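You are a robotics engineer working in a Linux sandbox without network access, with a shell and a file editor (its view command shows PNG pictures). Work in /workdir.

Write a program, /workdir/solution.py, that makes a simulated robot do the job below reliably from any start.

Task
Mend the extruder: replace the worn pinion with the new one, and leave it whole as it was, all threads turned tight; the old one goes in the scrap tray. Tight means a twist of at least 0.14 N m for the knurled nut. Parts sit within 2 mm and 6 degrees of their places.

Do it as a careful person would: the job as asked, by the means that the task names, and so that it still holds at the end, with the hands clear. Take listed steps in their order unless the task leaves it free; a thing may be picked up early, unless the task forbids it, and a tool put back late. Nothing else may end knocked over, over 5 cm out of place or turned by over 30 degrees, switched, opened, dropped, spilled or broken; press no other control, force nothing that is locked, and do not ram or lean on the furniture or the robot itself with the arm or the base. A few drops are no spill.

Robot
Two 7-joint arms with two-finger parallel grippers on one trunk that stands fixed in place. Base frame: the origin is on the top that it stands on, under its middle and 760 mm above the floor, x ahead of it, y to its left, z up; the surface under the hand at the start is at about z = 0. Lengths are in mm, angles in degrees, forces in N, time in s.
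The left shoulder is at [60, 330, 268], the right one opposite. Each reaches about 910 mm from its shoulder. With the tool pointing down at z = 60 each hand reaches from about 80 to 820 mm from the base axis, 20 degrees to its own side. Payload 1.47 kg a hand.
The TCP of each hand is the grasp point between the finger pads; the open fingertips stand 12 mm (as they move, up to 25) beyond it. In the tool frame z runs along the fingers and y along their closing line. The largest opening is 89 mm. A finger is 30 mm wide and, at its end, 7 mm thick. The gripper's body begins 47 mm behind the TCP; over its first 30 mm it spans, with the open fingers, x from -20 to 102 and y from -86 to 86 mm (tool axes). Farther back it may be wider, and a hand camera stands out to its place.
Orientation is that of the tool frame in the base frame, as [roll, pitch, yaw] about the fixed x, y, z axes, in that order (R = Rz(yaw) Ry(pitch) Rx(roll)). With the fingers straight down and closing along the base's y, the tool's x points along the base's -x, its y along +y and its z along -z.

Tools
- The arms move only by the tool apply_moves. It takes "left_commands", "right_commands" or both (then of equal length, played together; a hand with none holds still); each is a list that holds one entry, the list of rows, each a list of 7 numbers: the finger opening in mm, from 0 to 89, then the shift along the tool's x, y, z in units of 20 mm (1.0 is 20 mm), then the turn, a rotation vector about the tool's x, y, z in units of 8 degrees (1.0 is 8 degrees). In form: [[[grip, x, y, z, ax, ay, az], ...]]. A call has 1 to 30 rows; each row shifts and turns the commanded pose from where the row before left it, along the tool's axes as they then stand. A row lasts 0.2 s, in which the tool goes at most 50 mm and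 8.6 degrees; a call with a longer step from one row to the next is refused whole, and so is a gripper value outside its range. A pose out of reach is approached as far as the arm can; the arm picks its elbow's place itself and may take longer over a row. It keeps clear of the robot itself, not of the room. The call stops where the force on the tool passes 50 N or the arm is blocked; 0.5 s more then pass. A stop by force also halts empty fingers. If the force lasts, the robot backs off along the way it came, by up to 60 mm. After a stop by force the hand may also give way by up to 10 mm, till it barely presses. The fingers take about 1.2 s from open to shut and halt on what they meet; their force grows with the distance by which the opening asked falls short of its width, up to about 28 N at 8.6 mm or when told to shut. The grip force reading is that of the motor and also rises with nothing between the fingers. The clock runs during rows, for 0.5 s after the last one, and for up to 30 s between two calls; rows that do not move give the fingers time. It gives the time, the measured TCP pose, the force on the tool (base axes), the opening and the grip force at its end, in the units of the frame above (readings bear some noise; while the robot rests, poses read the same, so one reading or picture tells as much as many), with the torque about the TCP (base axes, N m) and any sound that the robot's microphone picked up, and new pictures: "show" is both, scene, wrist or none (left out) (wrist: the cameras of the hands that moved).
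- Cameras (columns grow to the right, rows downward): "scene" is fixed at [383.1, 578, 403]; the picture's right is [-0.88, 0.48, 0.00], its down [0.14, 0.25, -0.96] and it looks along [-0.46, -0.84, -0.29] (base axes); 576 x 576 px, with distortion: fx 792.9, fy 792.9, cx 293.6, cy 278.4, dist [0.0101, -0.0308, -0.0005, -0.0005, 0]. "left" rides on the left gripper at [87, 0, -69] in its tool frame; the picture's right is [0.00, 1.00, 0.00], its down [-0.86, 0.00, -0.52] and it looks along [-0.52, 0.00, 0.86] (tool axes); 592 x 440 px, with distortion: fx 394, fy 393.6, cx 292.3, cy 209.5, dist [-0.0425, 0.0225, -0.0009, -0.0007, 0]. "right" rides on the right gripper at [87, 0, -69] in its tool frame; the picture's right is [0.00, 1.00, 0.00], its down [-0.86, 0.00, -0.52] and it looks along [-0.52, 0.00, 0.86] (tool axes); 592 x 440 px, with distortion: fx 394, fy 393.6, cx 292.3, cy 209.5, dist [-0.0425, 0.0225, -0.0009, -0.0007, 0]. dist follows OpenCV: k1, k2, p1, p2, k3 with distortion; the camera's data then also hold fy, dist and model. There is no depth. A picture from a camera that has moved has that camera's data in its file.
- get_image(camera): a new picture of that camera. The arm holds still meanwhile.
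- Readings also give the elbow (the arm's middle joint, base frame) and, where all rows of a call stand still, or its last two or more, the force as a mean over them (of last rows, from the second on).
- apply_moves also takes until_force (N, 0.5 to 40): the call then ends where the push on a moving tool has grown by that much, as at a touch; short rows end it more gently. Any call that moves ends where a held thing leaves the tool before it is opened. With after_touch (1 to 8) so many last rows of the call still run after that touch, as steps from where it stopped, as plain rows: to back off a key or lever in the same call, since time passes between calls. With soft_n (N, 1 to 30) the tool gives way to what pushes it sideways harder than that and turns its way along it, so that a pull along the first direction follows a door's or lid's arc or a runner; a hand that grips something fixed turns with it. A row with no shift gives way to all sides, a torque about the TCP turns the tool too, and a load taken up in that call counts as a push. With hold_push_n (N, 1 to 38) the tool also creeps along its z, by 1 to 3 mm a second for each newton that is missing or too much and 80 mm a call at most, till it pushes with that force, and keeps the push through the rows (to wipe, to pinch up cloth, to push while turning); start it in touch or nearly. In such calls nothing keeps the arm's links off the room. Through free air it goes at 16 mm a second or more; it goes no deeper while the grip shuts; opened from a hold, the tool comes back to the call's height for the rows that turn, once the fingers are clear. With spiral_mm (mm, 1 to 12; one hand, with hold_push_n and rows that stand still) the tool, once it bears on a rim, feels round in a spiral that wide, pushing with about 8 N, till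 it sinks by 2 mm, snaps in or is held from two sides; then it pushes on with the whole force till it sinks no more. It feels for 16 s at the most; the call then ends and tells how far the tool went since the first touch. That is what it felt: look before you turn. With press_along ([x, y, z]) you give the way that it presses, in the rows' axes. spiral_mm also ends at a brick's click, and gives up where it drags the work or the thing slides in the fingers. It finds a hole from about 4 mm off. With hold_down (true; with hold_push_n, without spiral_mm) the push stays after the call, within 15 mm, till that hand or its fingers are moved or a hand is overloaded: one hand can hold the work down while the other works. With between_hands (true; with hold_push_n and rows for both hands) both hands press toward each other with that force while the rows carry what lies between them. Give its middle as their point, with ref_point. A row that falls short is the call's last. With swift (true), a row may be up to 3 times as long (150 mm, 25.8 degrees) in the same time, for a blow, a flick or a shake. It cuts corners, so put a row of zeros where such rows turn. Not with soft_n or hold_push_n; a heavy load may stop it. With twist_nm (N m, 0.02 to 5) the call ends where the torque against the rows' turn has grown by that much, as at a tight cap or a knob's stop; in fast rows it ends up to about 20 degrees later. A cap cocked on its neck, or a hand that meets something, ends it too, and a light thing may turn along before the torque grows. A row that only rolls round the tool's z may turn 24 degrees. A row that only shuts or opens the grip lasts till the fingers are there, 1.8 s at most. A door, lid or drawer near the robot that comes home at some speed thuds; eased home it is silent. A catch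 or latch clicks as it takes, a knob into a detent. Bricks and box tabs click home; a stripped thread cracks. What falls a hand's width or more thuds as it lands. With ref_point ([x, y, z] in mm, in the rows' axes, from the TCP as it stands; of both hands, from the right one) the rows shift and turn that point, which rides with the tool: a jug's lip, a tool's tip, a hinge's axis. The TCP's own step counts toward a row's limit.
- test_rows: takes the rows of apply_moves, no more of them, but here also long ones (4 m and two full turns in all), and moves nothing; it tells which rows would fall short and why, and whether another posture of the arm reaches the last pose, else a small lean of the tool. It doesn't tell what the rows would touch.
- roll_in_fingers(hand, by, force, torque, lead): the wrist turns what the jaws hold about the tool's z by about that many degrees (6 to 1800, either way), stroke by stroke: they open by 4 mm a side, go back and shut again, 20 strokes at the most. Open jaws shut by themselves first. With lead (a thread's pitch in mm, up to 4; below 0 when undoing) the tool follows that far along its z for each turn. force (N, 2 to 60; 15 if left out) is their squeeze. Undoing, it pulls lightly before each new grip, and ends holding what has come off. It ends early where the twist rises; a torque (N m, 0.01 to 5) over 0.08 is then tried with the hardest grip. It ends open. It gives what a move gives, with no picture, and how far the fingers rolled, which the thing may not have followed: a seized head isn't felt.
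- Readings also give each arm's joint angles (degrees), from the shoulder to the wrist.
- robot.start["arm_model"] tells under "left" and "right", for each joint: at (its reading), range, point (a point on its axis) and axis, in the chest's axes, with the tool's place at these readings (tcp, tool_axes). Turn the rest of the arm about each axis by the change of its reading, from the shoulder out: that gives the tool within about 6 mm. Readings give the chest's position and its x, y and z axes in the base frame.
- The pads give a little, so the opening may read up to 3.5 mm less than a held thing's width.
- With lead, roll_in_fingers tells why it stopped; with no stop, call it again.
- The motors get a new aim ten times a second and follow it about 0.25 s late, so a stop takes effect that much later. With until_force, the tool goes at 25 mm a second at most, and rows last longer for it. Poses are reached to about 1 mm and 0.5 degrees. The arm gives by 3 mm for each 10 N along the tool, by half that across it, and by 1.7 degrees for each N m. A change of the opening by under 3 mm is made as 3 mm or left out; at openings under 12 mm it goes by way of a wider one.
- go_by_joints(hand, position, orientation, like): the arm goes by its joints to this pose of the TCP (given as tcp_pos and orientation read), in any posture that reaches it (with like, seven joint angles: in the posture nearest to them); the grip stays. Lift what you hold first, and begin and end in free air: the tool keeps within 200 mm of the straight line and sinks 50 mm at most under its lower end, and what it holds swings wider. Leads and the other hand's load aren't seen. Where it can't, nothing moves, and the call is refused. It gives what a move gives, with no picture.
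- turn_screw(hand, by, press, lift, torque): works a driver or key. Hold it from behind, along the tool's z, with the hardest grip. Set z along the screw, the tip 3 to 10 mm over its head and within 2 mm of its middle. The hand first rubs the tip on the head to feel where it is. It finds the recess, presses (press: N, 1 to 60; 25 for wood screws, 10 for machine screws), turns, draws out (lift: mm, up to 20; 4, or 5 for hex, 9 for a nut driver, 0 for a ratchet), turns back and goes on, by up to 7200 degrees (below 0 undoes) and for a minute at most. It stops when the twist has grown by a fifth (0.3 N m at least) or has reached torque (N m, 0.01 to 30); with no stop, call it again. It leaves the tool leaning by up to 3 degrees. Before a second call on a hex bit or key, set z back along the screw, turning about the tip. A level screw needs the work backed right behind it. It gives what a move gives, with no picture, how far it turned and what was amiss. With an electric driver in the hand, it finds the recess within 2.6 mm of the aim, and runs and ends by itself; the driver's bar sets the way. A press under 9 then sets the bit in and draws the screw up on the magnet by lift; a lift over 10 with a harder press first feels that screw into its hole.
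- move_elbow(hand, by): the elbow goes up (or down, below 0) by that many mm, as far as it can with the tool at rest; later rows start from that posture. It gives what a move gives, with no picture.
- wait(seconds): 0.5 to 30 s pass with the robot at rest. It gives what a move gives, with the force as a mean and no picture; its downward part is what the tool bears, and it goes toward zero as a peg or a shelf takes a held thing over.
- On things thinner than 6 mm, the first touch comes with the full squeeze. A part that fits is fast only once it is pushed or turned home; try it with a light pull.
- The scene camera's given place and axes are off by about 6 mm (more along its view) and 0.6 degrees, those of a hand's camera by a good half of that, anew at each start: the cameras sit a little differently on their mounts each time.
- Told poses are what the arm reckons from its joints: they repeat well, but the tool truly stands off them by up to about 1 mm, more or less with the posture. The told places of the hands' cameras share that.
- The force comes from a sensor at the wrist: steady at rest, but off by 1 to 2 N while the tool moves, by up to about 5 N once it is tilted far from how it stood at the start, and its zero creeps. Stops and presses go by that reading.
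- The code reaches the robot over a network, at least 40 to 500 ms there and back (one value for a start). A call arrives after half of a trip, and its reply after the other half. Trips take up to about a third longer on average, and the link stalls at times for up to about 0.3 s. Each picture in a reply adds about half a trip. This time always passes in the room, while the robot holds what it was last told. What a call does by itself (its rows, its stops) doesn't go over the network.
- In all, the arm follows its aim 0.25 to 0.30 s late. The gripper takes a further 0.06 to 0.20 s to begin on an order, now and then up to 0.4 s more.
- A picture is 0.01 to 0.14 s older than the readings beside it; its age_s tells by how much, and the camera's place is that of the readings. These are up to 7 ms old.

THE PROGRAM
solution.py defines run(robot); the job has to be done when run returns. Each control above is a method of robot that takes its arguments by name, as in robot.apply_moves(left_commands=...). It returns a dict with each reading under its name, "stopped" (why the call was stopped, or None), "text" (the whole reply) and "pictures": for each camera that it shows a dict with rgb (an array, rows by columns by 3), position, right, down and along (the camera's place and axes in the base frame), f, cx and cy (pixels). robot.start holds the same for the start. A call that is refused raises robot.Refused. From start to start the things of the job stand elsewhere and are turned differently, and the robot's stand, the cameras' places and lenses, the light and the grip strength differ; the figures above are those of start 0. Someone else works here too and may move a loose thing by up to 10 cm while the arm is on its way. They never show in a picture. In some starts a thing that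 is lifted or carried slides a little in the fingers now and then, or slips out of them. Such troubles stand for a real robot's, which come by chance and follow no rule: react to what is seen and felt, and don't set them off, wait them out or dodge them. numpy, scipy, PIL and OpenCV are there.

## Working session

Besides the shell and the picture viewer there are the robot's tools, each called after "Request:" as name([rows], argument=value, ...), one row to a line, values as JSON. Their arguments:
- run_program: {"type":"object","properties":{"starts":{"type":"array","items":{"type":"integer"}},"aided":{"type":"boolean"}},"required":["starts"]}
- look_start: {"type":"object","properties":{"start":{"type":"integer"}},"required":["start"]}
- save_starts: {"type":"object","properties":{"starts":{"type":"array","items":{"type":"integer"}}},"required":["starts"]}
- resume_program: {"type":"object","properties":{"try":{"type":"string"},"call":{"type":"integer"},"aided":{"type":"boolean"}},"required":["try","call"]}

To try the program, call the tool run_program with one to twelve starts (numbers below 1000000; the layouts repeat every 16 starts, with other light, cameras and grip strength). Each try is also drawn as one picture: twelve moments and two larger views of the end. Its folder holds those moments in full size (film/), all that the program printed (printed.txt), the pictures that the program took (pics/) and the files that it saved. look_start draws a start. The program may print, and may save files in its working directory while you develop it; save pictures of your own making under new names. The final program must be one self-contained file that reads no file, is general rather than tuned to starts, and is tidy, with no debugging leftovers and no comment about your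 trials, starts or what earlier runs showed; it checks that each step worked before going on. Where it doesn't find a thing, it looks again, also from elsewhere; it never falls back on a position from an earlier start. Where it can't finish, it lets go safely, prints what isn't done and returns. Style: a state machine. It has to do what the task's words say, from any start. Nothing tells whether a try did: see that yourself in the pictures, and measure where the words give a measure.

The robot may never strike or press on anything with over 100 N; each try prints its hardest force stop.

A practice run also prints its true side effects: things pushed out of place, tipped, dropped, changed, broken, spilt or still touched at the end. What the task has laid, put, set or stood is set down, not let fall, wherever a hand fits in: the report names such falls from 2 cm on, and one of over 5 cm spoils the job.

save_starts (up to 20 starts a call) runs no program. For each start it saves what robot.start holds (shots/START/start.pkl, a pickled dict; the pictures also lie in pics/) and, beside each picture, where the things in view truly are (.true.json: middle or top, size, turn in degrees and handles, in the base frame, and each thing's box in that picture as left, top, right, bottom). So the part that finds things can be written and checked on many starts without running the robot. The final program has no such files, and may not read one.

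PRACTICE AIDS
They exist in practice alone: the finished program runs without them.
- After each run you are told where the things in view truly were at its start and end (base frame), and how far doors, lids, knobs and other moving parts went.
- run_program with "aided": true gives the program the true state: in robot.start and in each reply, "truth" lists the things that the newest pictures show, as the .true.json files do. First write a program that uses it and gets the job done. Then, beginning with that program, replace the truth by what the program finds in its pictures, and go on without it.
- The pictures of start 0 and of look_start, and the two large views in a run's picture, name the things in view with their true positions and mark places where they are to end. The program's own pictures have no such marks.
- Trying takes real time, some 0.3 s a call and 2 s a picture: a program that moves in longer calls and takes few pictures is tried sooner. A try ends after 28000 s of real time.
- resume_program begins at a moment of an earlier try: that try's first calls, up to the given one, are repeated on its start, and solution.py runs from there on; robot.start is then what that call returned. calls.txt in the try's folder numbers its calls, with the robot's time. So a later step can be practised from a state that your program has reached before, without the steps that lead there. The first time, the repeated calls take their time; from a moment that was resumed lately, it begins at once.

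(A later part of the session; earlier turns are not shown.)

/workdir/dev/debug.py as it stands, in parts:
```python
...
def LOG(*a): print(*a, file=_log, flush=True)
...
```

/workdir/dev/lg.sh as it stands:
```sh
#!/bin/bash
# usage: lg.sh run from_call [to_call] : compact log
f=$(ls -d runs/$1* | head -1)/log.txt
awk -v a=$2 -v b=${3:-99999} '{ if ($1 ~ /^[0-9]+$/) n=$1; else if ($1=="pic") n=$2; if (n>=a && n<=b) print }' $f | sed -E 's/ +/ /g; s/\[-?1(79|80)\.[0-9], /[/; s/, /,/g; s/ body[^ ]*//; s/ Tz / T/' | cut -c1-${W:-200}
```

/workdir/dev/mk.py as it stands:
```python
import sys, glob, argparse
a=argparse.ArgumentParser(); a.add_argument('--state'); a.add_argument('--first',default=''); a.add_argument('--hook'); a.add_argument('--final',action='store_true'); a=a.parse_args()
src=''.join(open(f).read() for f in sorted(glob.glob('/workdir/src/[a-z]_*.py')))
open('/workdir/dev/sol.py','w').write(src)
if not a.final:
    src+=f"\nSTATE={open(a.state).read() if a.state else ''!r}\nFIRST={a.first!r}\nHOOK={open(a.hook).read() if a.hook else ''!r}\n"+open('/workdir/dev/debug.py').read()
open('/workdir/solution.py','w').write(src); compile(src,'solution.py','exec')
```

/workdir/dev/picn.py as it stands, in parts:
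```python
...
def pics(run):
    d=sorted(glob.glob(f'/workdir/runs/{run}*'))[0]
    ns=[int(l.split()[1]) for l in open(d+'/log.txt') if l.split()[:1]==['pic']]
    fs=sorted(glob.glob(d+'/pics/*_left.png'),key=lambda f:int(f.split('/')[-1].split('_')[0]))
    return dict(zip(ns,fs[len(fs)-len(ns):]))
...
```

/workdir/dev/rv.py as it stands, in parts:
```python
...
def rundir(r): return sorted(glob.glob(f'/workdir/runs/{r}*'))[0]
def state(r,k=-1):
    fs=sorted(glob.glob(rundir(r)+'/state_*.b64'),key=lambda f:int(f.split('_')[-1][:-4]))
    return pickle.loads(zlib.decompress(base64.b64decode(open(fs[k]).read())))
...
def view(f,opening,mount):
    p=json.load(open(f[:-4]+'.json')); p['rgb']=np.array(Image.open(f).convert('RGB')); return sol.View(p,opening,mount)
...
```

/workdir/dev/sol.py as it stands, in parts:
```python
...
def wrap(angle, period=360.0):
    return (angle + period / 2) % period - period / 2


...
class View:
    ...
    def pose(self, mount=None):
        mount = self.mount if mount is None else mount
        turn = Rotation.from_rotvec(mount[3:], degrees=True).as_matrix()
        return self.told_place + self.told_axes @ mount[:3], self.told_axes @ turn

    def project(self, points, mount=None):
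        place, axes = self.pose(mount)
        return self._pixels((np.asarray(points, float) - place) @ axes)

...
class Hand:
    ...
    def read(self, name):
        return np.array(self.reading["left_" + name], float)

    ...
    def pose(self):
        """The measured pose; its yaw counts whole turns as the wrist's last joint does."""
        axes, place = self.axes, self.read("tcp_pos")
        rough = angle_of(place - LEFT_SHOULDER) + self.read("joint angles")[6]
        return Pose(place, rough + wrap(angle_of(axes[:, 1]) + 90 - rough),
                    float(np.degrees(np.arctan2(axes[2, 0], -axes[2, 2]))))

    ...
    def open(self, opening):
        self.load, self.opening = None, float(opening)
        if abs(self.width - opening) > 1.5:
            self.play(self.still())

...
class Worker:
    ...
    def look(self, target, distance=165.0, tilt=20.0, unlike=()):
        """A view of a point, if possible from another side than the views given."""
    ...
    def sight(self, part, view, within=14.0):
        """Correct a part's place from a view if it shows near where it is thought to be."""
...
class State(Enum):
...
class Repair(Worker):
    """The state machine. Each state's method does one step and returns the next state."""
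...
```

Request:
run_program(starts=[128,137,138,139,141,143], aided=true)

```text
start 128: the program ran to its end; ended at 1276 s after 742 calls; force stops 0; side effects: none; picture: runs/033_start128/film.png
truly, at the start (base frame, mm): idler roller middle [132.0, -86.0, 58.0], turned -90.0 degrees; pinion middle [199.0, -37.0, 9.0], turned 158.0 degrees; extruder cover middle [132.0, -73.0, 72.0], turned -90.0 degrees; knurled nut middle [132.0, -43.0, 83.0], turned -90.0 degrees; knurled nut middle [132.0, -103.0, 83.0], turned -90.0 degrees; worn pinion middle [132.0, -70.0, 59.0], turned -90.0 degrees; charger front sprung contact middle [485.0, -112.0, 32.0], slid to -0.0 (shut 0.0, open 7.0); cell charger test button middle [440.0, -175.0, 38.0], slid to -0.0 (shut 0.0, open 3.0); test cradle clamp middle [300.0, -243.0, 87.0], turned to 105.0 degrees (shut 0.0, open 105.0); plywood tag middle [345.0, -20.0, 3.0], turned -96.0 degrees; charger rear sprung contact middle [525.0, -112.0, 32.0], slid to -0.0 (shut 0.0, open 7.0); lithium cell middle [311.0, -141.0, 9.0], turned -85.0 degrees; cell charger middle [485.0, -145.0, 21.0], turned -90.0 degrees; drill charging dock middle [485.0, -5.0, 12.0], turned -90.0 degrees; cell charger power switch middle [445.0, -197.0, 16.0], turned to -12.0 degrees (shut -12.0, open 12.0); driver board middle [255.0, -10.0, 4.0], turned -82.0 degrees
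truly, at the end (base frame, mm): idler roller middle [132.0, -86.0, 58.0], turned -89.0 degrees; pinion middle [132.0, -70.0, 59.0], turned 71.0 degrees; extruder cover middle [132.0, -73.0, 72.0], turned -89.0 degrees; knurled nut middle [58.0, -121.0, 7.0], turned -131.0 degrees; knurled nut middle [260.0, -236.0, 11.0], turned -90.0 degrees; extruder body middle [132.0, -73.0, 45.0], turned -90.0 degrees; flux brush middle [217.0, -212.0, 10.0], turned -92.0 degrees; scrap tray middle [51.0, -198.0, 11.0], turned -80.0 degrees; lithium cell middle [250.0, -131.0, 9.0], turned -87.0 degrees; test cradle clamp middle [300.0, -243.0, 87.0], turned to 105.0 degrees (shut 0.0, open 105.0); lithium cell middle [311.0, -141.0, 9.0], turned -85.0 degrees; driver board middle [255.0, -10.0, 4.0], turned -82.0 degrees; test cradle middle [305.0, -310.0, 16.0], turned -90.0 degrees; black test lead middle [362.0, -249.0, 15.0]; plywood tag middle [345.0, -20.0, 3.0], turned -96.0 degrees; solder reel middle [262.0, 90.0, 36.0], turned -90.0 degrees
truly, parts that move: charger front sprung contact slides from 0 (shut) to 7 (open) mm: -0 at the start, -0 to -0 on the way, -0 at the end; cell charger test button slides from 0 (shut) to 3 (open) mm: -0 at the start, -0 to -0 on the way, -0 at the end; test cradle clamp turns from 0 (shut) to 105 (open) degrees: 105 at the start, 105 to 105 on the way, 105 at the end; charger rear sprung contact slides from 0 (shut) to 7 (open) mm: -0 at the start, -0 to -0 on the way, -0 at the end; cell charger power switch turns from -12 (shut) to 12 (open) degrees: -12 at the start, -12 to -12 on the way, -12 at the end; soldering station power switch turns from -12 (shut) to 12 (open) degrees: -12 at the start, -12 to -12 on the way, -12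 at the end; soldering station heat dial turns from 0 (shut) to 180 (open) degrees: 0 at the start, 0 to 0 on the way, 0 at the end; bench power supply volts dial turns from 0 (shut) to 270 (open) degrees: 0 at the start, 0 to 0 on the way, 0 at the end

start 137: the program ran to its end; ended at 1482 s after 1500 calls; force stops 0; side effects: flat cell was pushed out of place; picture: runs/033_start137/film.png
truly, at the start (base frame, mm): idler roller middle [132.0, -36.0, 58.0], turned -90.0 degrees; extruder cover middle [132.0, -23.0, 72.0], turned -90.0 degrees; knurled nut middle [132.0, 7.0, 83.0], turned -90.0 degrees; knurled nut middle [132.0, -53.0, 83.0], turned -90.0 degrees; worn pinion middle [132.0, -20.0, 59.0], turned -90.0 degrees; scrap top [95.0, -167.0, 4.0], turned -136.0 degrees; small monitor power switch middle [565.0, 145.0, 109.0], turned to -12.0 degrees (shut -12.0, open 12.0); soldering station power switch middle [310.0, 196.0, 59.0], turned to -12.0 degrees (shut -12.0, open 12.0); plywood tag middle [345.0, 30.0, 3.0], turned -96.0 degrees; test cradle clamp middle [300.0, -193.0, 87.0], turned to 105.0 degrees (shut 0.0, open 105.0); charger front sprung contact middle [485.0, -63.0, 32.0], slid to -0.0 (shut 0.0, open 7.0); bench power supply power switch middle [398.0, -300.0, 64.0], turned to -12.0 degrees (shut -12.0, open 12.0); drill charging dock middle [485.0, 45.0, 12.0], turned -90.0 degrees; bench power supply volts dial middle [394.0, -238.0, 62.0], turned to 0.0 degrees (shut 0.0, open 270.0); solder reel middle [262.0, 140.0, 36.0], turned -90.0 degrees; cell charger test button middle [440.0, -125.0, 38.0], slid to -0.0 (shut 0.0, open 3.0)
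truly, at the end (base frame, mm): idler roller middle [132.0, -36.0, 58.0], turned -89.0 degrees; pinion middle [132.0, -20.0, 59.0], turned -127.0 degrees; extruder cover middle [75.0, -6.0, 31.0], turned -179.0 degrees; knurled nut middle [211.0, -4.0, 7.0], turned 41.0 degrees; worn pinion middle [96.0, -166.0, 13.0], turned -45.0 degrees; scrap top [95.0, -167.0, 4.0], turned -136.0 degrees; heat gun middle [325.0, -735.0, 97.0], turned -90.0 degrees; spliced lead middle [260.0, -600.0, 4.0], turned -80.0 degrees; tweezers middle [220.0, -535.0, 3.0], turned -2.0 degrees; extruder body middle [132.0, -23.0, 45.0], turned -89.0 degrees; wire reel middle [365.0, -600.0, 14.0], turned -50.0 degrees
truly, parts that move: small monitor power switch turns from -12 (shut) to 12 (open) degrees: -12 at the start, -12 to -12 on the way, -12 at the end; soldering station power switch turns from -12 (shut) to 12 (open) degrees: -12 at the start, -12 to -12 on the way, -12 at the end; test cradle clamp turns from 0 (shut) to 105 (open) degrees: 105 at the start, 105 to 105 on the way, 105 at the end; charger front sprung contact slides from 0 (shut) to 7 (open) mm: -0 at the start, -0 to -0 on the way, -0 at the end; bench power supply power switch turns from -12 (shut) to 12 (open) degrees: -12 at the start, -12 to -12 on the way, -12 at the end; bench power supply volts dial turns from 0 (shut) to 270 (open) degrees: 0 at the start, 0 to 0 on the way, 0 at the end; cell charger test button slides from 0 (shut) to 3 (open) mm: -0 at the start, -0 to -0 on the way, -0 at the end; charger rear sprung contact slides from 0 (shut) to 7 (open) mm: -0 at the start, -0 to -0 on the way, -0 at the end

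start 138: the program ran to its end; ended at 2935 s after 1359 calls; force stops 0; side effects: ex nut2 on the floor; flat cell was pushed out of place; picture: runs/033_start138/film.png
truly, at the start (base frame, mm): idler roller middle [132.0, -36.0, 58.0], turned -90.0 degrees; pinion middle [175.0, 104.0, 9.0], turned -54.0 degrees; extruder cover middle [132.0, -23.0, 72.0], turned -90.0 degrees; knurled nut middle [132.0, 7.0, 83.0], turned -90.0 degrees; knurled nut middle [132.0, -53.0, 83.0], turned -90.0 degrees; worn pinion middle [132.0, -20.0, 59.0], turned -90.0 degrees; scrap top [129.0, -163.0, 4.0], turned -115.0 degrees; bench power supply middle [481.0, -260.0, 75.0], turned -90.0 degrees; bench power supply volts dial middle [394.0, -238.0, 62.0], turned to 0.0 degrees (shut 0.0, open 270.0); bench power supply power switch middle [398.0, -300.0, 64.0], turned to -12.0 degrees (shut -12.0, open 12.0); small monitor power switch middle [565.0, 145.0, 109.0], turned to -12.0 degrees (shut -12.0, open 12.0); test cradle clamp middle [300.0, -193.0, 87.0], turned to 105.0 degrees (shut 0.0, open 105.0); soldering station power switch middle [310.0, 196.0, 59.0], turned to -12.0 degrees (shut -12.0, open 12.0); plywood tag middle [345.0, 30.0, 3.0], turned -96.0 degrees; drill charging dock middle [485.0, 45.0, 12.0], turned -90.0 degrees; charger front sprung contact middle [485.0, -63.0, 32.0], slid to -0.0 (shut 0.0, open 7.0)
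truly, at the end (base frame, mm): idler roller middle [132.0, -36.0, 58.0], turned -83.0 degrees; pinion middle [132.0, -20.0, 59.0], turned -81.0 degrees; extruder cover middle [133.0, -23.0, 72.0], turned -90.0 degrees; knurled nut middle [132.0, -53.0, 83.0], turned 90.0 degrees; worn pinion middle [130.0, -164.0, 13.0], turned -91.0 degrees; scrap top [129.0, -163.0, 4.0], turned -115.0 degrees; extruder body middle [132.0, -23.0, 45.0], turned -90.0 degrees; scrap tray middle [129.0, -163.0, 11.0], turned -115.0 degrees; flux brush middle [215.0, -160.0, 10.0], turned -90.0 degrees; lithium cell middle [266.0, -75.0, 9.0], turned -86.0 degrees; driver board middle [257.0, 40.0, 4.0], turned -80.0 degrees; test cradle clamp middle [300.0, -193.0, 87.0], turned to 105.0 degrees (shut 0.0, open 105.0); lithium cell middle [311.0, -91.0, 9.0], turned -85.0 degrees; solder reel middle [262.0, 140.0, 36.0], turned -90.0 degrees; test cradle middle [305.0, -260.0, 16.0], turned -90.0 degrees; heat gun middle [325.0, -735.0, 97.0], turned -90.0 degrees
truly, parts that move: bench power supply volts dial turns from 0 (shut) to 270 (open) degrees: 0 at the start, 0 to 0 on the way, 0 at the end; bench power supply power switch turns from -12 (shut) to 12 (open) degrees: -12 at the start, -12 to -12 on the way, -12 at the end; small monitor power switch turns from -12 (shut) to 12 (open) degrees: -12 at the start, -12 to -12 on the way, -12 at the end; test cradle clamp turns from 0 (shut) to 105 (open) degrees: 105 at the start, 105 to 105 on the way, 105 at the end; soldering station power switch turns from -12 (shut) to 12 (open) degrees: -12 at the start, -12 to -12 on the way, -12 at the end; charger front sprung contact slides from 0 (shut) to 7 (open) mm: -0 at the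 start, -0 to -0 on the way, -0 at the end; cell charger test button slides from 0 (shut) to 3 (open) mm: -0 at the start, -0 to -0 on the way, -0 at the end; charger rear sprung contact slides from 0 (shut) to 7 (open) mm: -0 at the start, -0 to -0 on the way, -0 at the end

start 139: the program ran to its end; ended at 2054 s after 1440 calls; force stops 0; side effects: none; picture: runs/033_start139/film.png
truly, at the start (base frame, mm): idler roller middle [132.0, -86.0, 58.0], turned -90.0 degrees; pinion middle [245.0, -65.0, 9.0], turned 126.0 degrees; extruder cover middle [132.0, -73.0, 72.0], turned -90.0 degrees; knurled nut middle [132.0, -43.0, 83.0], turned -90.0 degrees; knurled nut middle [132.0, -103.0, 83.0], turned -90.0 degrees; worn pinion middle [132.0, -70.0, 59.0], turned -90.0 degrees; charger front sprung contact middle [485.0, -112.0, 32.0], slid to -0.0 (shut 0.0, open 7.0); plywood tag middle [345.0, -20.0, 3.0], turned -96.0 degrees; cell charger test button middle [440.0, -175.0, 38.0], slid to -0.0 (shut 0.0, open 3.0); drill charging dock middle [485.0, -5.0, 12.0], turned -90.0 degrees; charger rear sprung contact middle [525.0, -112.0, 32.0], slid to -0.0 (shut 0.0, open 7.0); test cradle clamp middle [300.0, -243.0, 87.0], turned to 105.0 degrees (shut 0.0, open 105.0); soldering station power switch middle [310.0, 146.0, 59.0], turned to -12.0 degrees (shut -12.0, open 12.0); cell charger middle [485.0, -145.0, 21.0], turned -90.0 degrees; lithium cell middle [311.0, -141.0, 9.0], turned -85.0 degrees; bench power supply power switch middle [398.0, -350.0, 64.0], turned to -12.0 degrees (shut -12.0, open 12.0)
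truly, at the end (base frame, mm): idler roller middle [132.0, -87.0, 58.0], turned -96.0 degrees; pinion middle [132.0, -70.0, 59.0], turned 120.0 degrees; extruder cover middle [132.0, -73.0, 72.0], turned -91.0 degrees; knurled nut middle [132.0, -43.0, 83.0], turned 67.0 degrees; knurled nut middle [131.0, -103.0, 83.0], turned -54.0 degrees; worn pinion middle [63.0, -192.0, 13.0], turned -136.0 degrees; scrap top [76.0, -203.0, 4.0], turned -102.0 degrees; extruder body middle [132.0, -73.0, 45.0], turned -91.0 degrees; solder reel middle [262.0, 90.0, 36.0], turned -90.0 degrees; driver board middle [255.0, -10.0, 4.0], turned -82.0 degrees; lithium cell middle [255.0, -132.0, 9.0], turned -88.0 degrees; plywood tag middle [345.0, -20.0, 3.0], turned -96.0 degrees; lithium cell middle [311.0, -141.0, 9.0], turned -85.0 degrees; test cradle clamp middle [300.0, -243.0, 87.0], turned to 105.0 degrees (shut 0.0, open 105.0); flux brush middle [216.0, -210.0, 10.0], turned -90.0 degrees; heat gun middle [325.0, -785.0, 97.0], turned -90.0 degrees
truly, parts that move: charger front sprung contact slides from 0 (shut) to 7 (open) mm: -0 at the start, -0 to -0 on the way, -0 at the end; cell charger test button slides from 0 (shut) to 3 (open) mm: -0 at the start, -0 to -0 on the way, -0 at the end; charger rear sprung contact slides from 0 (shut) to 7 (open) mm: -0 at the start, -0 to -0 on the way, -0 at the end; test cradle clamp turns from 0 (shut) to 105 (open) degrees: 105 at the start, 105 to 105 on the way, 105 at the end; soldering station power switch turns from -12 (shut) to 12 (open) degrees: -12 at the start, -12 to -12 on the way, -12 at the end; bench power supply power switch turns from -12 (shut) to 12 (open) degrees: -12 at the start, -12 to -12 on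 the way, -12 at the end; soldering station heat dial turns from 0 (shut) to 180 (open) degrees: 0 at the start, 0 to 0 on the way, 0 at the end

start 141: the program ran to its end; ended at 1441 s after 1070 calls; force stops 0; side effects: none; picture: runs/033_start141/film.png
truly, at the start (base frame, mm): idler roller middle [132.0, -36.0, 58.0], turned -90.0 degrees; extruder cover middle [132.0, -23.0, 72.0], turned -90.0 degrees; knurled nut middle [132.0, 7.0, 83.0], turned -90.0 degrees; knurled nut middle [132.0, -53.0, 83.0], turned -90.0 degrees; worn pinion middle [132.0, -20.0, 59.0], turned -90.0 degrees; scrap top [62.0, -179.0, 4.0], turned -75.0 degrees; small monitor power switch middle [565.0, 145.0, 109.0], turned to -12.0 degrees (shut -12.0, open 12.0); test cradle clamp middle [300.0, -193.0, 87.0], turned to 105.0 degrees (shut 0.0, open 105.0); bench power supply volts dial middle [394.0, -238.0, 62.0], turned to 0.0 degrees (shut 0.0, open 270.0); bench power supply power switch middle [398.0, -300.0, 64.0], turned to -12.0 degrees (shut -12.0, open 12.0); bench power supply middle [481.0, -260.0, 75.0], turned -90.0 degrees; black banana plug middle [343.0, -240.0, 33.0], turned -90.0 degrees; red banana plug middle [343.0, -280.0, 33.0], turned -90.0 degrees; black test lead middle [362.0, -199.0, 15.0]; cell charger test button middle [440.0, -125.0, 38.0], slid to -0.0 (shut 0.0, open 3.0); red test lead middle [361.0, -321.0, 15.0]
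truly, at the end (base frame, mm): idler roller middle [132.0, -36.0, 58.0], turned -90.0 degrees; pinion middle [132.0, -20.0, 59.0], turned 67.0 degrees; extruder cover middle [132.0, -23.0, 72.0], turned -91.0 degrees; knurled nut middle [162.0, -144.0, 7.0], turned 30.0 degrees; knurled nut middle [121.0, -281.0, 11.0], turned -161.0 degrees; worn pinion middle [64.0, -178.0, 13.0], turned -134.0 degrees; scrap top [62.0, -179.0, 4.0], turned -75.0 degrees; heat gun middle [325.0, -735.0, 97.0], turned -90.0 degrees; spliced lead middle [260.0, -600.0, 4.0], turned -80.0 degrees; extruder body middle [132.0, -23.0, 45.0], turned -91.0 degrees; tweezers middle [220.0, -535.0, 3.0], turned -2.0 degrees; test cradle clamp middle [300.0, -193.0, 87.0], turned to 105.0 degrees (shut 0.0, open 105.0); wire reel middle [365.0, -600.0, 14.0], turned -50.0 degrees; lithium cell middle [248.0, -81.0, 9.0], turned -85.0 degrees; driver board middle [250.0, 36.0, 4.0], turned -83.0 degrees; flux brush middle [215.0, -160.0, 10.0], turned -90.0 degrees
truly, parts that move: small monitor power switch turns from -12 (shut) to 12 (open) degrees: -12 at the start, -12 to -12 on the way, -12 at the end; test cradle clamp turns from 0 (shut) to 105 (open) degrees: 105 at the start, 105 to 105 on the way, 105 at the end; bench power supply volts dial turns from 0 (shut) to 270 (open) degrees: 0 at the start, 0 to 0 on the way, 0 at the end; bench power supply power switch turns from -12 (shut) to 12 (open) degrees: -12 at the start, -12 to -12 on the way, -12 at the end; cell charger test button slides from 0 (shut) to 3 (open) mm: -0 at the start, -0 to -0 on the way, -0 at the end; charger rear sprung contact slides from 0 (shut) to 7 (open) mm: -0 at the start, -0 to -0 on the way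, -0 at the end; charger front sprung contact slides from 0 (shut) to 7 (open) mm: -0 at the start, -0 to -0 on the way, -0 at the end; soldering station power switch turns from -12 (shut) to 12 (open) degrees: -12 at the start, -12 to -12 on the way, -12 at the end

start 143: the program ran to its end; ended at 1233 s after 790 calls; force stops 0; side effects: none; picture: runs/033_start143/film.png
truly, at the start (base frame, mm): pinion middle [164.0, 31.0, 9.0], turned 107.0 degrees; extruder cover middle [132.0, -73.0, 72.0], turned -90.0 degrees; knurled nut middle [132.0, -43.0, 83.0], turned -90.0 degrees; knurled nut middle [132.0, -103.0, 83.0], turned -90.0 degrees; scrap top [28.0, -188.0, 4.0], turned -102.0 degrees; small monitor power switch middle [565.0, 95.0, 109.0], turned to -12.0 degrees (shut -12.0, open 12.0); charger front sprung contact middle [485.0, -113.0, 32.0], slid to -0.0 (shut 0.0, open 7.0); drill charging dock middle [485.0, -5.0, 12.0], turned -90.0 degrees; bench power supply power switch middle [398.0, -350.0, 64.0], turned to -12.0 degrees (shut -12.0, open 12.0); charger rear sprung contact middle [525.0, -113.0, 32.0], slid to -0.0 (shut 0.0, open 7.0); reflow hot plate start button middle [411.0, -508.0, 23.0], slid to -0.0 (shut 0.0, open 3.0); blinker board middle [300.0, -480.0, 4.0], turned -102.0 degrees; reflow hot plate power switch middle [410.0, -542.0, 22.0], turned to -12.0 degrees (shut -12.0, open 12.0); wire reel middle [370.0, -580.0, 14.0], turned -90.0 degrees; sensor board middle [235.0, -460.0, 4.0], turned -85.0 degrees; cell charger test button middle [440.0, -175.0, 38.0], slid to -0.0 (shut 0.0, open 3.0)
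truly, at the end (base frame, mm): extruder cover middle [132.0, -73.0, 72.0], turned -89.0 degrees; knurled nut middle [157.0, -64.0, 61.0], turned 169.0 degrees; extruder body middle [132.0, -73.0, 45.0], turned -90.0 degrees; lithium cell middle [248.0, -131.0, 9.0], turned -85.0 degrees; flux brush middle [215.0, -210.0, 10.0], turned -90.0 degrees; scrap tray middle [28.0, -188.0, 11.0], turned -102.0 degrees; driver board middle [260.0, -8.0, 4.0], turned -80.0 degrees; test cradle clamp middle [300.0, -243.0, 87.0], turned to 105.0 degrees (shut 0.0, open 105.0); lithium cell middle [311.0, -141.0, 9.0], turned -85.0 degrees; solder reel middle [262.0, 90.0, 36.0], turned -90.0 degrees; plywood tag middle [345.0, -24.0, 3.0], turned -96.0 degrees; soldering station power switch middle [310.0, 146.0, 59.0], turned to -12.0 degrees (shut -12.0, open 12.0); test cradle middle [305.0, -310.0, 16.0], turned -90.0 degrees; heat gun middle [325.0, -785.0, 97.0], turned -90.0 degrees; soldering station heat dial middle [306.0, 184.0, 28.0], turned to 0.0 degrees (shut 0.0, open 180.0); spliced lead middle [260.0, -650.0, 4.0], turned -80.0 degrees
truly, parts that move: small monitor power switch turns from -12 (shut) to 12 (open) degrees: -12 at the start, -12 to -12 on the way, -12 at the end; charger front sprung contact slides from 0 (shut) to 7 (open) mm: -0 at the start, -0 to -0 on the way, -0 at the end; bench power supply power switch turns from -12 (shut) to 12 (open) degrees: -12 at the start, -12 to -12 on the way, -12 at the end; charger rear sprung contact slides from 0 (shut) to 7 (open) mm: -0 at the start, -0 to -0 on the way, -0 at the end; reflow hot plate start button slides from 0 (shut) to 3 (open) mm: -0 at the start, -0 to -0 on the way, -0 at the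 end; reflow hot plate power switch turns from -12 (shut) to 12 (open) degrees: -12 at the start, -12 to -12 on the way, -12 at the end; cell charger test button slides from 0 (shut) to 3 (open) mm: -0 at the start, -0 to -0 on the way, -0 at the end; soldering station power switch turns from -12 (shut) to 12 (open) degrees: -12 at the start, -12 to -12 on the way, -12 at the end
```

```bash
cd /workdir; python3 dev/drops.py 033 | cut -c1-260 | awk '{k=$0; sub(/!![0-9]+/,"!!",k); if (k!=p) print; p=k}'
```

```text
033_start128

  call 269 t 483.4 DROP cover cover[142,3,8]-4/17 I+L C- I+ C+ C+ 
  call 350 t 614.0 DROP cover cover[200,-116,4]-136/0 I+ C- C+ C+ 
  call 421 t 741.2 DROP cover I+ C+ cover[179,26,7]-49/180 
  call 459 t 809.0 DROP cover cover[207,39,9]151/7 I+L C- I+ I+ C+ C+ S+ 
  call 655 t 1133.4 DROP nut knurle[58,-121,7]-131/0 knurle[260,-236,11]-90/90 I-L I-L I+L 
      !!733 on_retrieve Trouble('there is no clear pose for the hand') 
      !!734 on_fit_nut Trouble('there is no clear pose for the hand') 
033_start137

  call 251 t 455.9 DROP cover cover[128,-35,75]-158/11 I- I+L C- I+L C+ I+ C+ 
  call 348 t 615.8 DROP cover cover[240,-47,14]-5/15 I+L C+ I+ C+ 
  call 419 t 743.2 DROP cover cover[246,-121,4]-103/180 I+ C- C- C- C- C- C- 
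      !!515 on_retrieve Trouble('the cover could not be picked up') C- C- C- C+ C+ 
  call 597 t 1037.9 DROP cover cover[75,-6,30]-179/133 I- I- I- I- I- I- I- 
      !!786 on_retrieve Trouble('the cover is not to be found') 
      !!788 on_retrieve Trouble('there is no clear pose for the hand') 
      !!1404 on_retrieve SystemError('call cap') 
033_start138

  call 339 t 651.8 DROP cover I+ C+ cover[229,-41,7]77/180 
      !!378 on_retrieve OutOfReach('the arm does not reach a pose') C+ 
  call 407 t 768.7 DROP cover cover[235,-46,15]-2/16 I+L C+ I+ I+ C+ 
  call 504 t 935.9 DROP cover cover[254,-21,4]-157/0 I+ C+ C+ 
  call 563 t 1045.0 DROP cover cover[189,43,4]-88/0 I+ C+ S+ 
  call 640 t 1184.3 DROP nut knurle[214,79,7]125/180 knurle[193,96,7]156/0 I+ C- C+ 
  call 687 t 1266.3 DROP nut knurle[215,78,7]125/180 knurle[187,-39,7]118/180 I+ C+ C+ 
  call 744 t 1360.7 DROP nut knurle[215,78,7]125/180 knurle[-1703,29,-749]-165/90 I+ C+ S- C+ S- C+ S- C+ S- 
      !!864 on_fit_nut Trouble('the nut does not go on') C+ S+ 
033_start139

  call 342 t 421.3 DROP cover cover[134,-157,4]170/0 I+ C+ C+ 
  call 406 t 503.9 DROP cover cover[121,-86,74]-133/13 I+L C+ I+ I+ C+ 
  call 490 t 623.6 DROP cover cover[192,-111,15]-92/90 I+L C+ I+ C+ C+ 
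  call 585 t 765.6 DROP cover cover[186,-118,31]-18/133 I- I+L C+ I+ C+ S- 
      !!674 on_fit_cover Slipped('the cover slipped out of the fingers') I+ C+ S- C+ S+ 
  call 831 t 1139.5 DROP nut knurle[198,-55,7]18/0 knurle[150,-181,7]32/180 I+ C+ I+ C+ 
  call 922 t 1251.4 DROP nut knurle[198,-55,7]18/0 knurle[-33,-139,7]-111/180 I+ I-L I-L 
      !!991 on_retrieve Trouble('the nut is not to be found') I-L I-L I-L I-L 
      !!1069 on_retrieve Trouble('the nut is not to be found') I-L I+ I-L I-L 
      !!1147 on_retrieve Trouble('the nut is not to be found') I-L I-L I-L I-L 
      !!1224 on_retrieve Trouble('the nut is not to be found') I+ C+ 
  call 1263 t 1736.2 DROP nut knurle[197,-55,7]17/0 knurle[210,-76,7]-154/0 I+ C+ S+ 
033_start141

  call 459 t 635.5 DROP cover cover[157,-49,65]-78/90 I+L C+ I+ C+ 
  call 528 t 769.9 DROP cover cover[326,2,9]175/180 I+L C+ I+ C+ 
  call 598 t 914.0 DROP cover cover[232,28,12]-81/180 I+L C+ I+ C+ 
  call 667 t 1041.4 DROP cover cover[123,-128,18]15/22 I+L C+ I+ C+ S+ 
  call 776 t 1246.7 DROP nut knurle[162,-144,7]30/0 knurle[121,-281,11]-161/90 I+L 
      !!953 on_retrieve Trouble('there is no clear pose for the hand') 
      !!966 on_fit_nut Trouble('there is no clear pose for the hand') 
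033_start143

  call 263 t 453.7 DROP cover cover[120,-85,77]-33/45 I+L C+ I+ C+ 
  call 335 t 567.8 DROP cover cover[205,-30,4]135/0 I+ I+ C+ C+ 
      !!409 on_fit_cover Slipped('the cover slipped out of the fingers') I+ C+ C+ 
  call 468 t 770.2 DROP cover cover[121,-55,65]2/90 I+L C+ I+ C+ S+ 
  call 563 t 912.2 DROP nut knurle[58,-120,7]69/0 knurle[307,-1,7]-148/180 I+ C+ 
  call 603 t 971.0 DROP nut knurle[58,-120,7]69/0 knurle[187,-99,11]89/90 I+L C+ I+L C+ I+ C+ 
  call 697 t 1126.9 DROP nut knurle[58,-120,7]69/0 knurle[157,-64,61]169/90 I+L 
      !!727 on_retrieve Blocked("the hand was stopped on its way: stopped in row 7 (left hand): the force on the tool chan 
      !!740 on_fit_nut Blocked("the hand was stopped on its way: stopped in row 8 (left hand): the force on the tool chang 
      !!753 on_fit_nut Blocked("the hand was stopped on its way: stopped in row 2 (left hand): the force on the tool chang 
      !!763 on_fit_nut Blocked("the hand was stopped on its way: stopped in row 7 (left hand): the force on the tool chang 
      !!789 on_fit_nut Blocked("the hand was stopped on its way: stopped in row 2 (left hand): the force on the tool chang 
```

```bash
cd /workdir; cat > /tmp/t.py <<'EOF'
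import sys,re; sys.path.insert(0,'/workdir/dev')
from rv import *; from picn import pics
from PIL import Image, ImageDraw
def best(r,key,lo,hi,p,n=2,R=110):
    d=rundir(r); P=pics(r); m=state(r)['mount']; out=[]
    for k,f in P.items():
        if lo<=k<=hi:
            v=view(f,30,m); u=v.project(np.array(p,float)); dist=np.linalg.norm(v.pose()[0]-p)
            if 60<u[0]<530 and 40<u[1]<400 and v.clear[int(u[1]),int(u[0])] and dist>150: out.append((dist,k,f,u))
    res=[]
    for dist,k,f,u in sorted(out)[:n*2:2]:
        s=R*394/dist/1.6; im=Image.open(f).convert('RGB').crop((int(u[0]-s),int(u[1]-s),int(u[0]+s),int(u[1]+s))).resize((300,300),Image.LANCZOS)
        ImageDraw.Draw(im).text((2,2),f'{r[-3:]}:{k} d{dist:.0f}',fill=(255,255,0)); res.append(im)
    return res
ims=best('033_start137','',420,470,(246,-121,4))+best('033_start137','',598,790,(75,-6,30))+best('033_start128','',656,740,(260,-236,11))+best('033_start141','',777,960,(121,-281,11))+best('033_start143','',698,740,(157,-64,61))+best('033_start139','',923,1230,(-33,-139,7))
M=Image.new('RGB',(1200,900))
for i,im in enumerate(ims): M.paste(im,(300*(i%4),300*(i//4)))
M.save('/tmp/m.png')
EOF
cp /tmp/t.py dev/best.py; python3 /tmp/t.py; W=170 dev/lg.sh 033_start137 430 600 | grep -E "close_on|stopped|pulls_back" | cut -c1-170 | head -40
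```

```text
 449 796.0 8 [252.5,-97.4,41.7] [-0.2,76.6] F [-1.0,0.2,-0.1] T-0.01 w 42.0 J7 120.1 {'until_force': 4.0} stopped in row 4 (left hand): the force on the tool changed by a
 close_on <cover [ 246.8 -120.6 0. ] 77.0 hold [-0.1 0.5 22.5]> P([252.3 -97.2 26.5] 77 0) 42.00 -> False
 461 816.5 8 [255.4,-86.3,44.6] [-14.9,-103.1] F [-0.8,0.1,0.8] T0.02 w 42.0 J7 -75.3 {'until_force': 4.0} stopped in row 4 (left hand): the force on the tool changed by 
 close_on <cover [ 246.4 -121.3 0. ] 77.0 hold [-0.1 0.5 22.5]> P([253.7 -89.8 29.5] -103 15) 42.00 -> False
 473 837.1 8 [255.5,-85.1,41.6] [-0.1,77.3] F [-0.6,0.1,1.7] T-0.01 w 41.6 J7 120.7 {'until_force': 4.0} stopped in row 4 (left hand): the force on the tool changed by as
 close_on <cover [ 246.8 -120.1 0. ] 77.0 hold [-0.1 0.5 22.5]> P([254.9 -85. 26.5] 77 0) 42.00 -> False
 485 857.2 8 [254.8,-87.1,44.4] [-15.2,-102.9] F [-0.8,0.2,0.8] T0.01 w 42.4 J7 -75.7 {'until_force': 4.0} stopped in row 4 (left hand): the force on the tool changed by 
 close_on <cover [ 246.4 -121.9 0. ] 77.0 hold [-0.1 0.5 22.5]> P([253.7 -90.4 29.5] -103 15) 42.00 -> False
 498 880.7 8 [249.2,-109.8,40.7] [0.0,77.0] F [-0.9,-0.4,1.1] T-0.02 w 42.4 J7 132.7 {'until_force': 4.0} stopped in row 4 (left hand): the force on the tool changed by a
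 close_on <cover [ 246.8 -120.5 0. ] 76.9 hold [-0.1 0.5 22.5]> P([ 249.6 -108.8 26.5] 77 0) 42.00 -> False
 511 904.2 8 [251.3,-100.6,44.0] [-30.1,-103.0] F [-0.7,0.3,-0.2] T0.04 w 42.0 J7 -20.1 {'until_force': 4.0} stopped in row 3 (left hand): the force on the tool changed b
 close_on <cover [ 246.5 -121.5 0. ] 77.1 hold [-0.1 0.5 22.5]> P([ 249.4 -108.9 30.7] -103 30) 42.00 -> False
 526 928.0 8 [255.7,-84.8,41.6] [-0.3,76.7] F [-0.3,-0.1,1.0] T-0.02 w 41.6 J7 117.4 {'until_force': 4.0} stopped in row 4 (left hand): the force on the tool changed by a
 close_on <cover [ 246.7 -120.2 0. ] 77.0 hold [-0.1 0.5 22.5]> P([254.8 -85.1 26.5] 77 0) 42.00 -> False
 538 943.6 8 [247.5,-121.1,42.6] [0.1,76.7] F [-0.3,0.3,-0.3] T-0.02 w 41.6 J7 120.0 {'until_force': 4.0} stopped in row 3 (left hand): the force on the tool changed by a
 close_on <cover [ 247. -120.5 0. ] 77.0 hold [-0.1 0.5 22.5]> P([ 247. -120.5 26.5] 77 0) 42.00 -> False
 551 966.9 8 [257.3,-76.9,46.1] [-30.0,-103.4] F [-0.6,0.9,2.2] T0.07 w 41.6 J7 -11.8 {'until_force': 4.0} stopped in row 3 (left hand): the force on the tool changed by 
 close_on <cover [ 246.6 -121.4 0. ] 77.0 hold [-0.1 0.5 22.5]> P([254.9 -85.4 30.7] -103 30) 42.00 -> False
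 563 983.4 8 [245.0,-119.7,34.6] [-29.7,-99.2] F [-0.6,0.9,1.6] T0.02 w 42.0 J7 17.4 {'until_force': 4.0} stopped in row 8 (left hand): the force on the tool changed by a
 pulls_back 3 -1.40 -> False
 close_on <cover [ 245.2 -121.8 0. ] 80.6 hold [-12.8 -0. 28.4]> P([ 245.4 -120.9 30.7] -99 30) 42.00 -> True
 578 1004.6 11 [191.6,95.2,34.7] [-29.8,30.1] F [-0.5,0.1,0.3] T-0.05 w 30.0 J7 148.1 {'until_force': 3.0} stopped in row 7 (left hand): the force on the tool changed by 
 pulls_back 3 -0.90 -> False
 close_on <cover [193.3 96.6 0. ] -150.3 hold [ 0.3 0. 22. ]> P([193.3 96.6 26.5] -150 0) 42.00 -> True
```

View /tmp/m.png

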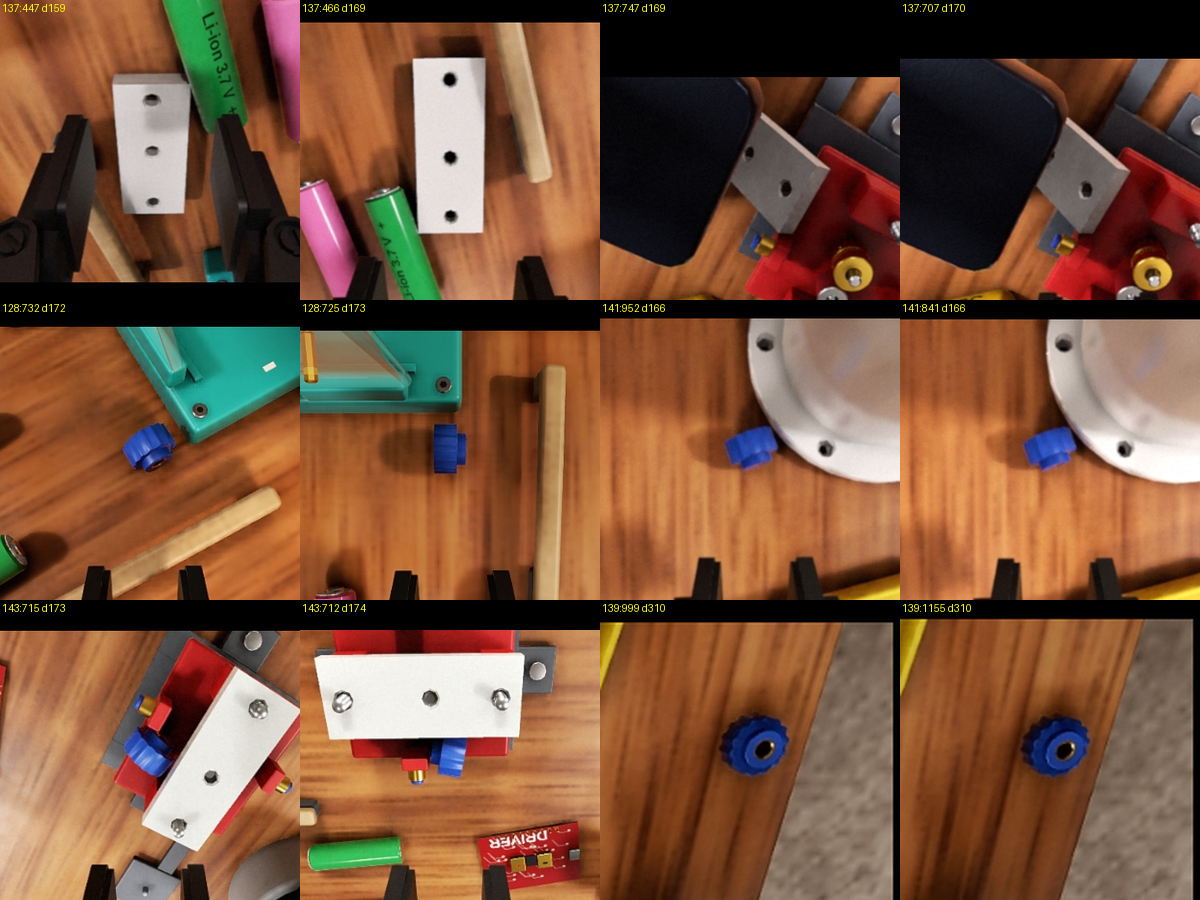

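```bash
cd /workdir; cat > /tmp/t.py <<'EOF'
import glob,re
n=0
for d in sorted(glob.glob('/workdir/runs/0[0-9][0-9]_start*')):
    try: T=open(d+'/log.txt').read().split('\n')
    except: continue
    n+=1; tg=None
    for i,l in enumerate(T):
        s=l.split()
        if s and s[0].isdigit(): last=l; t=float(s[1])
        if s[:1]==['close_on'] and s[-1]=='True': tg=t
        if 'left the tool' in l: 
            pos=re.search(r'\[[^\]]*\]',l).group(0); name=next((x for x in T[i:i+6] if 'Slipped' in x),'')
            print(d[-12:],'SLIP t',t,'held',None if tg is None else round(t-tg,1),pos,re.sub(r'.*the (.*) slipped.*',r'\1',name), 'guarded' if 'until' in l else '')
        if s[:1]==['check_hold'] and 'cover' not in l+'x' or s[:1]==['check_hold']:
            try: v=float(s[-1])
            except: continue
            prev=' '.join(T[i-4:i])
            if v>1.5 and 'close_on' not in prev: print(d[-12:],'slide',t,l[13:110])
print(n)
EOF
python3 /tmp/t.py
```

```text
/018_start97 SLIP t 304.5 held 3.3 [132.4, -24.4, 116.1] cover 
/019_start97 SLIP t 304.3 held 3.4 [131.5, -23.9, 115.7] cover 
/019_start97 slide 447.1 <nut [132.9 -54.3  98.4] 239.3 hold [-0.4  0.2 19.8]> -> 1.57
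021_start115 slide 188.7 <nut [131.3 -56.   96. ] 180.1 hold [-1.5 -0.  20.2]> -> 1.82
021_start115 slide 322.9 <nut [130.3   4.2  96.2] 180.1 hold [-2.1 -0.1 19.6]> -> 2.70
023_start132 slide 1059.2 <nut [132.7   5.2  98.3] 118.7 hold [-2.8  0.3 20.1]> -> 2.21
023_start133 slide 150.3 <nut [131.4 -52.7  95.7] 179.8 hold [ 0.5  0.1 20.4]> -> 1.51
024_start129 slide 273.2 <nut [130.9   4.2  95.5] 180.2 hold [-1.7  0.  20.2]> -> 1.94
024_start129 slide 599.1 <nut [133.1   4.7  97.7] 299.8 hold [-1.1  0.1 19.9]> -> 1.62
024_start134 slide 293.1 <nut [132.1   4.8  95.2] 180.0 hold [-2.1  0.4 20.8]> -> 2.98
024_start135 slide 201.4 <nut [134.4 -50.4  95.7] 180.1 hold [ 2.1 -0.1 19.7]> -> 1.86
024_start135 slide 452.2 <cover [134.8 -20.2  98.3] 90.4 hold [-1.3 -0.9 22.3]> -> 2.03
024_start136 slide 178.4 <nut [132.6 -51.5  96.3] 179.8 hold [ 1.5  0.1 20. ]> -> 1.72
024_start136 SLIP t 346.7 held 4.0 [132.4, -21.6, 115.4] cover 
024_start136 slide 479.7 <new pinion [132.7 -17.3  98.3] -148.8 hold [-1.4 -0.3 24.4]> -> 1.80
025_start137 slide 456.9 <cover [132.7 -21.4  98.6] 90.6 hold [-0.7  0.1 22.7]> -> 1.52
025_start139 slide 270.5 <nut [130.4 -46.1  95.9] 180.2 hold [-1.6  0.4 20.2]> -> 1.90
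025_start141 slide 600.0 <cover [132.8 -20.2  97.7] 89.5 hold [-1.1 -0.5 23.1]> -> 1.98
025_start143 SLIP t 422.4 held 4.8 [148.7, -12.7, 129.2] cover 
025_start147 SLIP t 339.9 held 4.9 [134.3, -108.1, 130.2] cover 
027_start143 slide 733.1 <nut [131.2 -46.9  97.3] 179.6 hold [-3.2  0.7 19.3]> -> 2.54
028_start147 slide 497.2 <cover [132.8 -20.4  98.5] 90.7 hold [-1.5 -0.3 22.1]> -> 1.54
029_start128 slide 313.1 <nut [130.6 -45.4  95.8] 180.0 hold [-1.7 -0.1 20.3]> -> 1.76
029_start137 SLIP t 407.9 held 4.8 [136.0, -9.1, 139.3] new pinion 
029_start138 slide 411.6 <nut [131.1 -55.3  96.4] 180.2 hold [-1.8 -0.2 20.1]> -> 1.52
031_start138 slide 387.0 <nut [131.5   3.9  96.1] 180.4 hold [-2.  -0.1 20.3]> -> 1.89
031_start139 slide 154.0 <nut [ 131.  -105.8   96.1] 179.6 hold [-2.2  0.2 20.4]> -> 1.74
031_start139 SLIP t 338.1 held 7.2 [161.9, -153.8, 130.4] worn pinion guarded
032_start131 slide 270.5 <nut [132.2 -51.   97.4] 179.8 hold [ 1.7  0.3 19.3]> -> 2.67
032_start151 slide 444.4 <cover [130.9 -26.2  97.8] 91.0 hold [ 2.9 -0.  22.6]> -> 2.70
032_start151 slide 661.3 <nut [129.7  -0.2  98. ] 180.3 hold [-6.9 -0.3 19.8]> -> 7.01
032_start151 slide 690.8 <nut [131.3   3.3  98.1] 179.8 hold [-1.4  0.2 19.7]> -> 2.95
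032_start157 slide 319.2 <nut [132.3   8.   97.2] 180.1 hold [ 1.6 -0.1 19.5]> -> 2.29
032_start164 slide 263.1 <nut [131.6 -55.3  94.9] 180.4 hold [-1.8  0.3 20.7]> -> 1.99
033_start128 slide 313.7 <nut [130.9 -45.2  95.8] 180.2 hold [-1.7 -0.  20.3]> -> 1.91
033_start139 slide 893.5 <cover [130.4 -75.   97.6] 90.5 hold [ 1.   0.3 23.3]> -> 1.55
033_start139 SLIP t 928.9 held 44.4 [182.1, 27.7, 41.3] cover guarded
033_start139 slide 979.4 <cover [129.7 -75.9  98. ] 90.9 hold [ 2.8  0.3 22.4]> -> 3.01
033_start143 slide 162.1 <nut [ 132.1 -106.1   95.5] 180.4 hold [-1.2  1.1 20.3]> -> 1.64
033_start143 slide 276.9 <nut [130.3 -46.3  95.4] 179.7 hold [-1.8  0.9 19.9]> -> 2.18
033_start143 SLIP t 311.6 held 3.4 [131.5, -74.8, 115.8] cover 
033_start143 SLIP t 684.7 held 3.5 [178.2, -32.0, 124.9] cover 
48
```

```bash
cd /workdir; cat > /tmp/h.py <<'EOF'
_w = way_to_teeth
way_to_teeth = lambda v, m: wrap(_w(v, m) + 180)
def on_undo_nut(self):
    LOG('## EXTRA')
    for tilt in (5, 5, 5, 20):
        vs = []
        for k in range(2):
            vs.append(self.look(self.new.top, tilt=tilt, unlike=vs + (old if 'old' in dir() else [])))
            self.sight(self.new, vs[-1], 22)
        old = vs[:1]
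    return State.DONE
Repair.on_undo_nut = on_undo_nut
EOF
python3 dev/mk.py --hook /tmp/h.py
```

```text
(no output)
```

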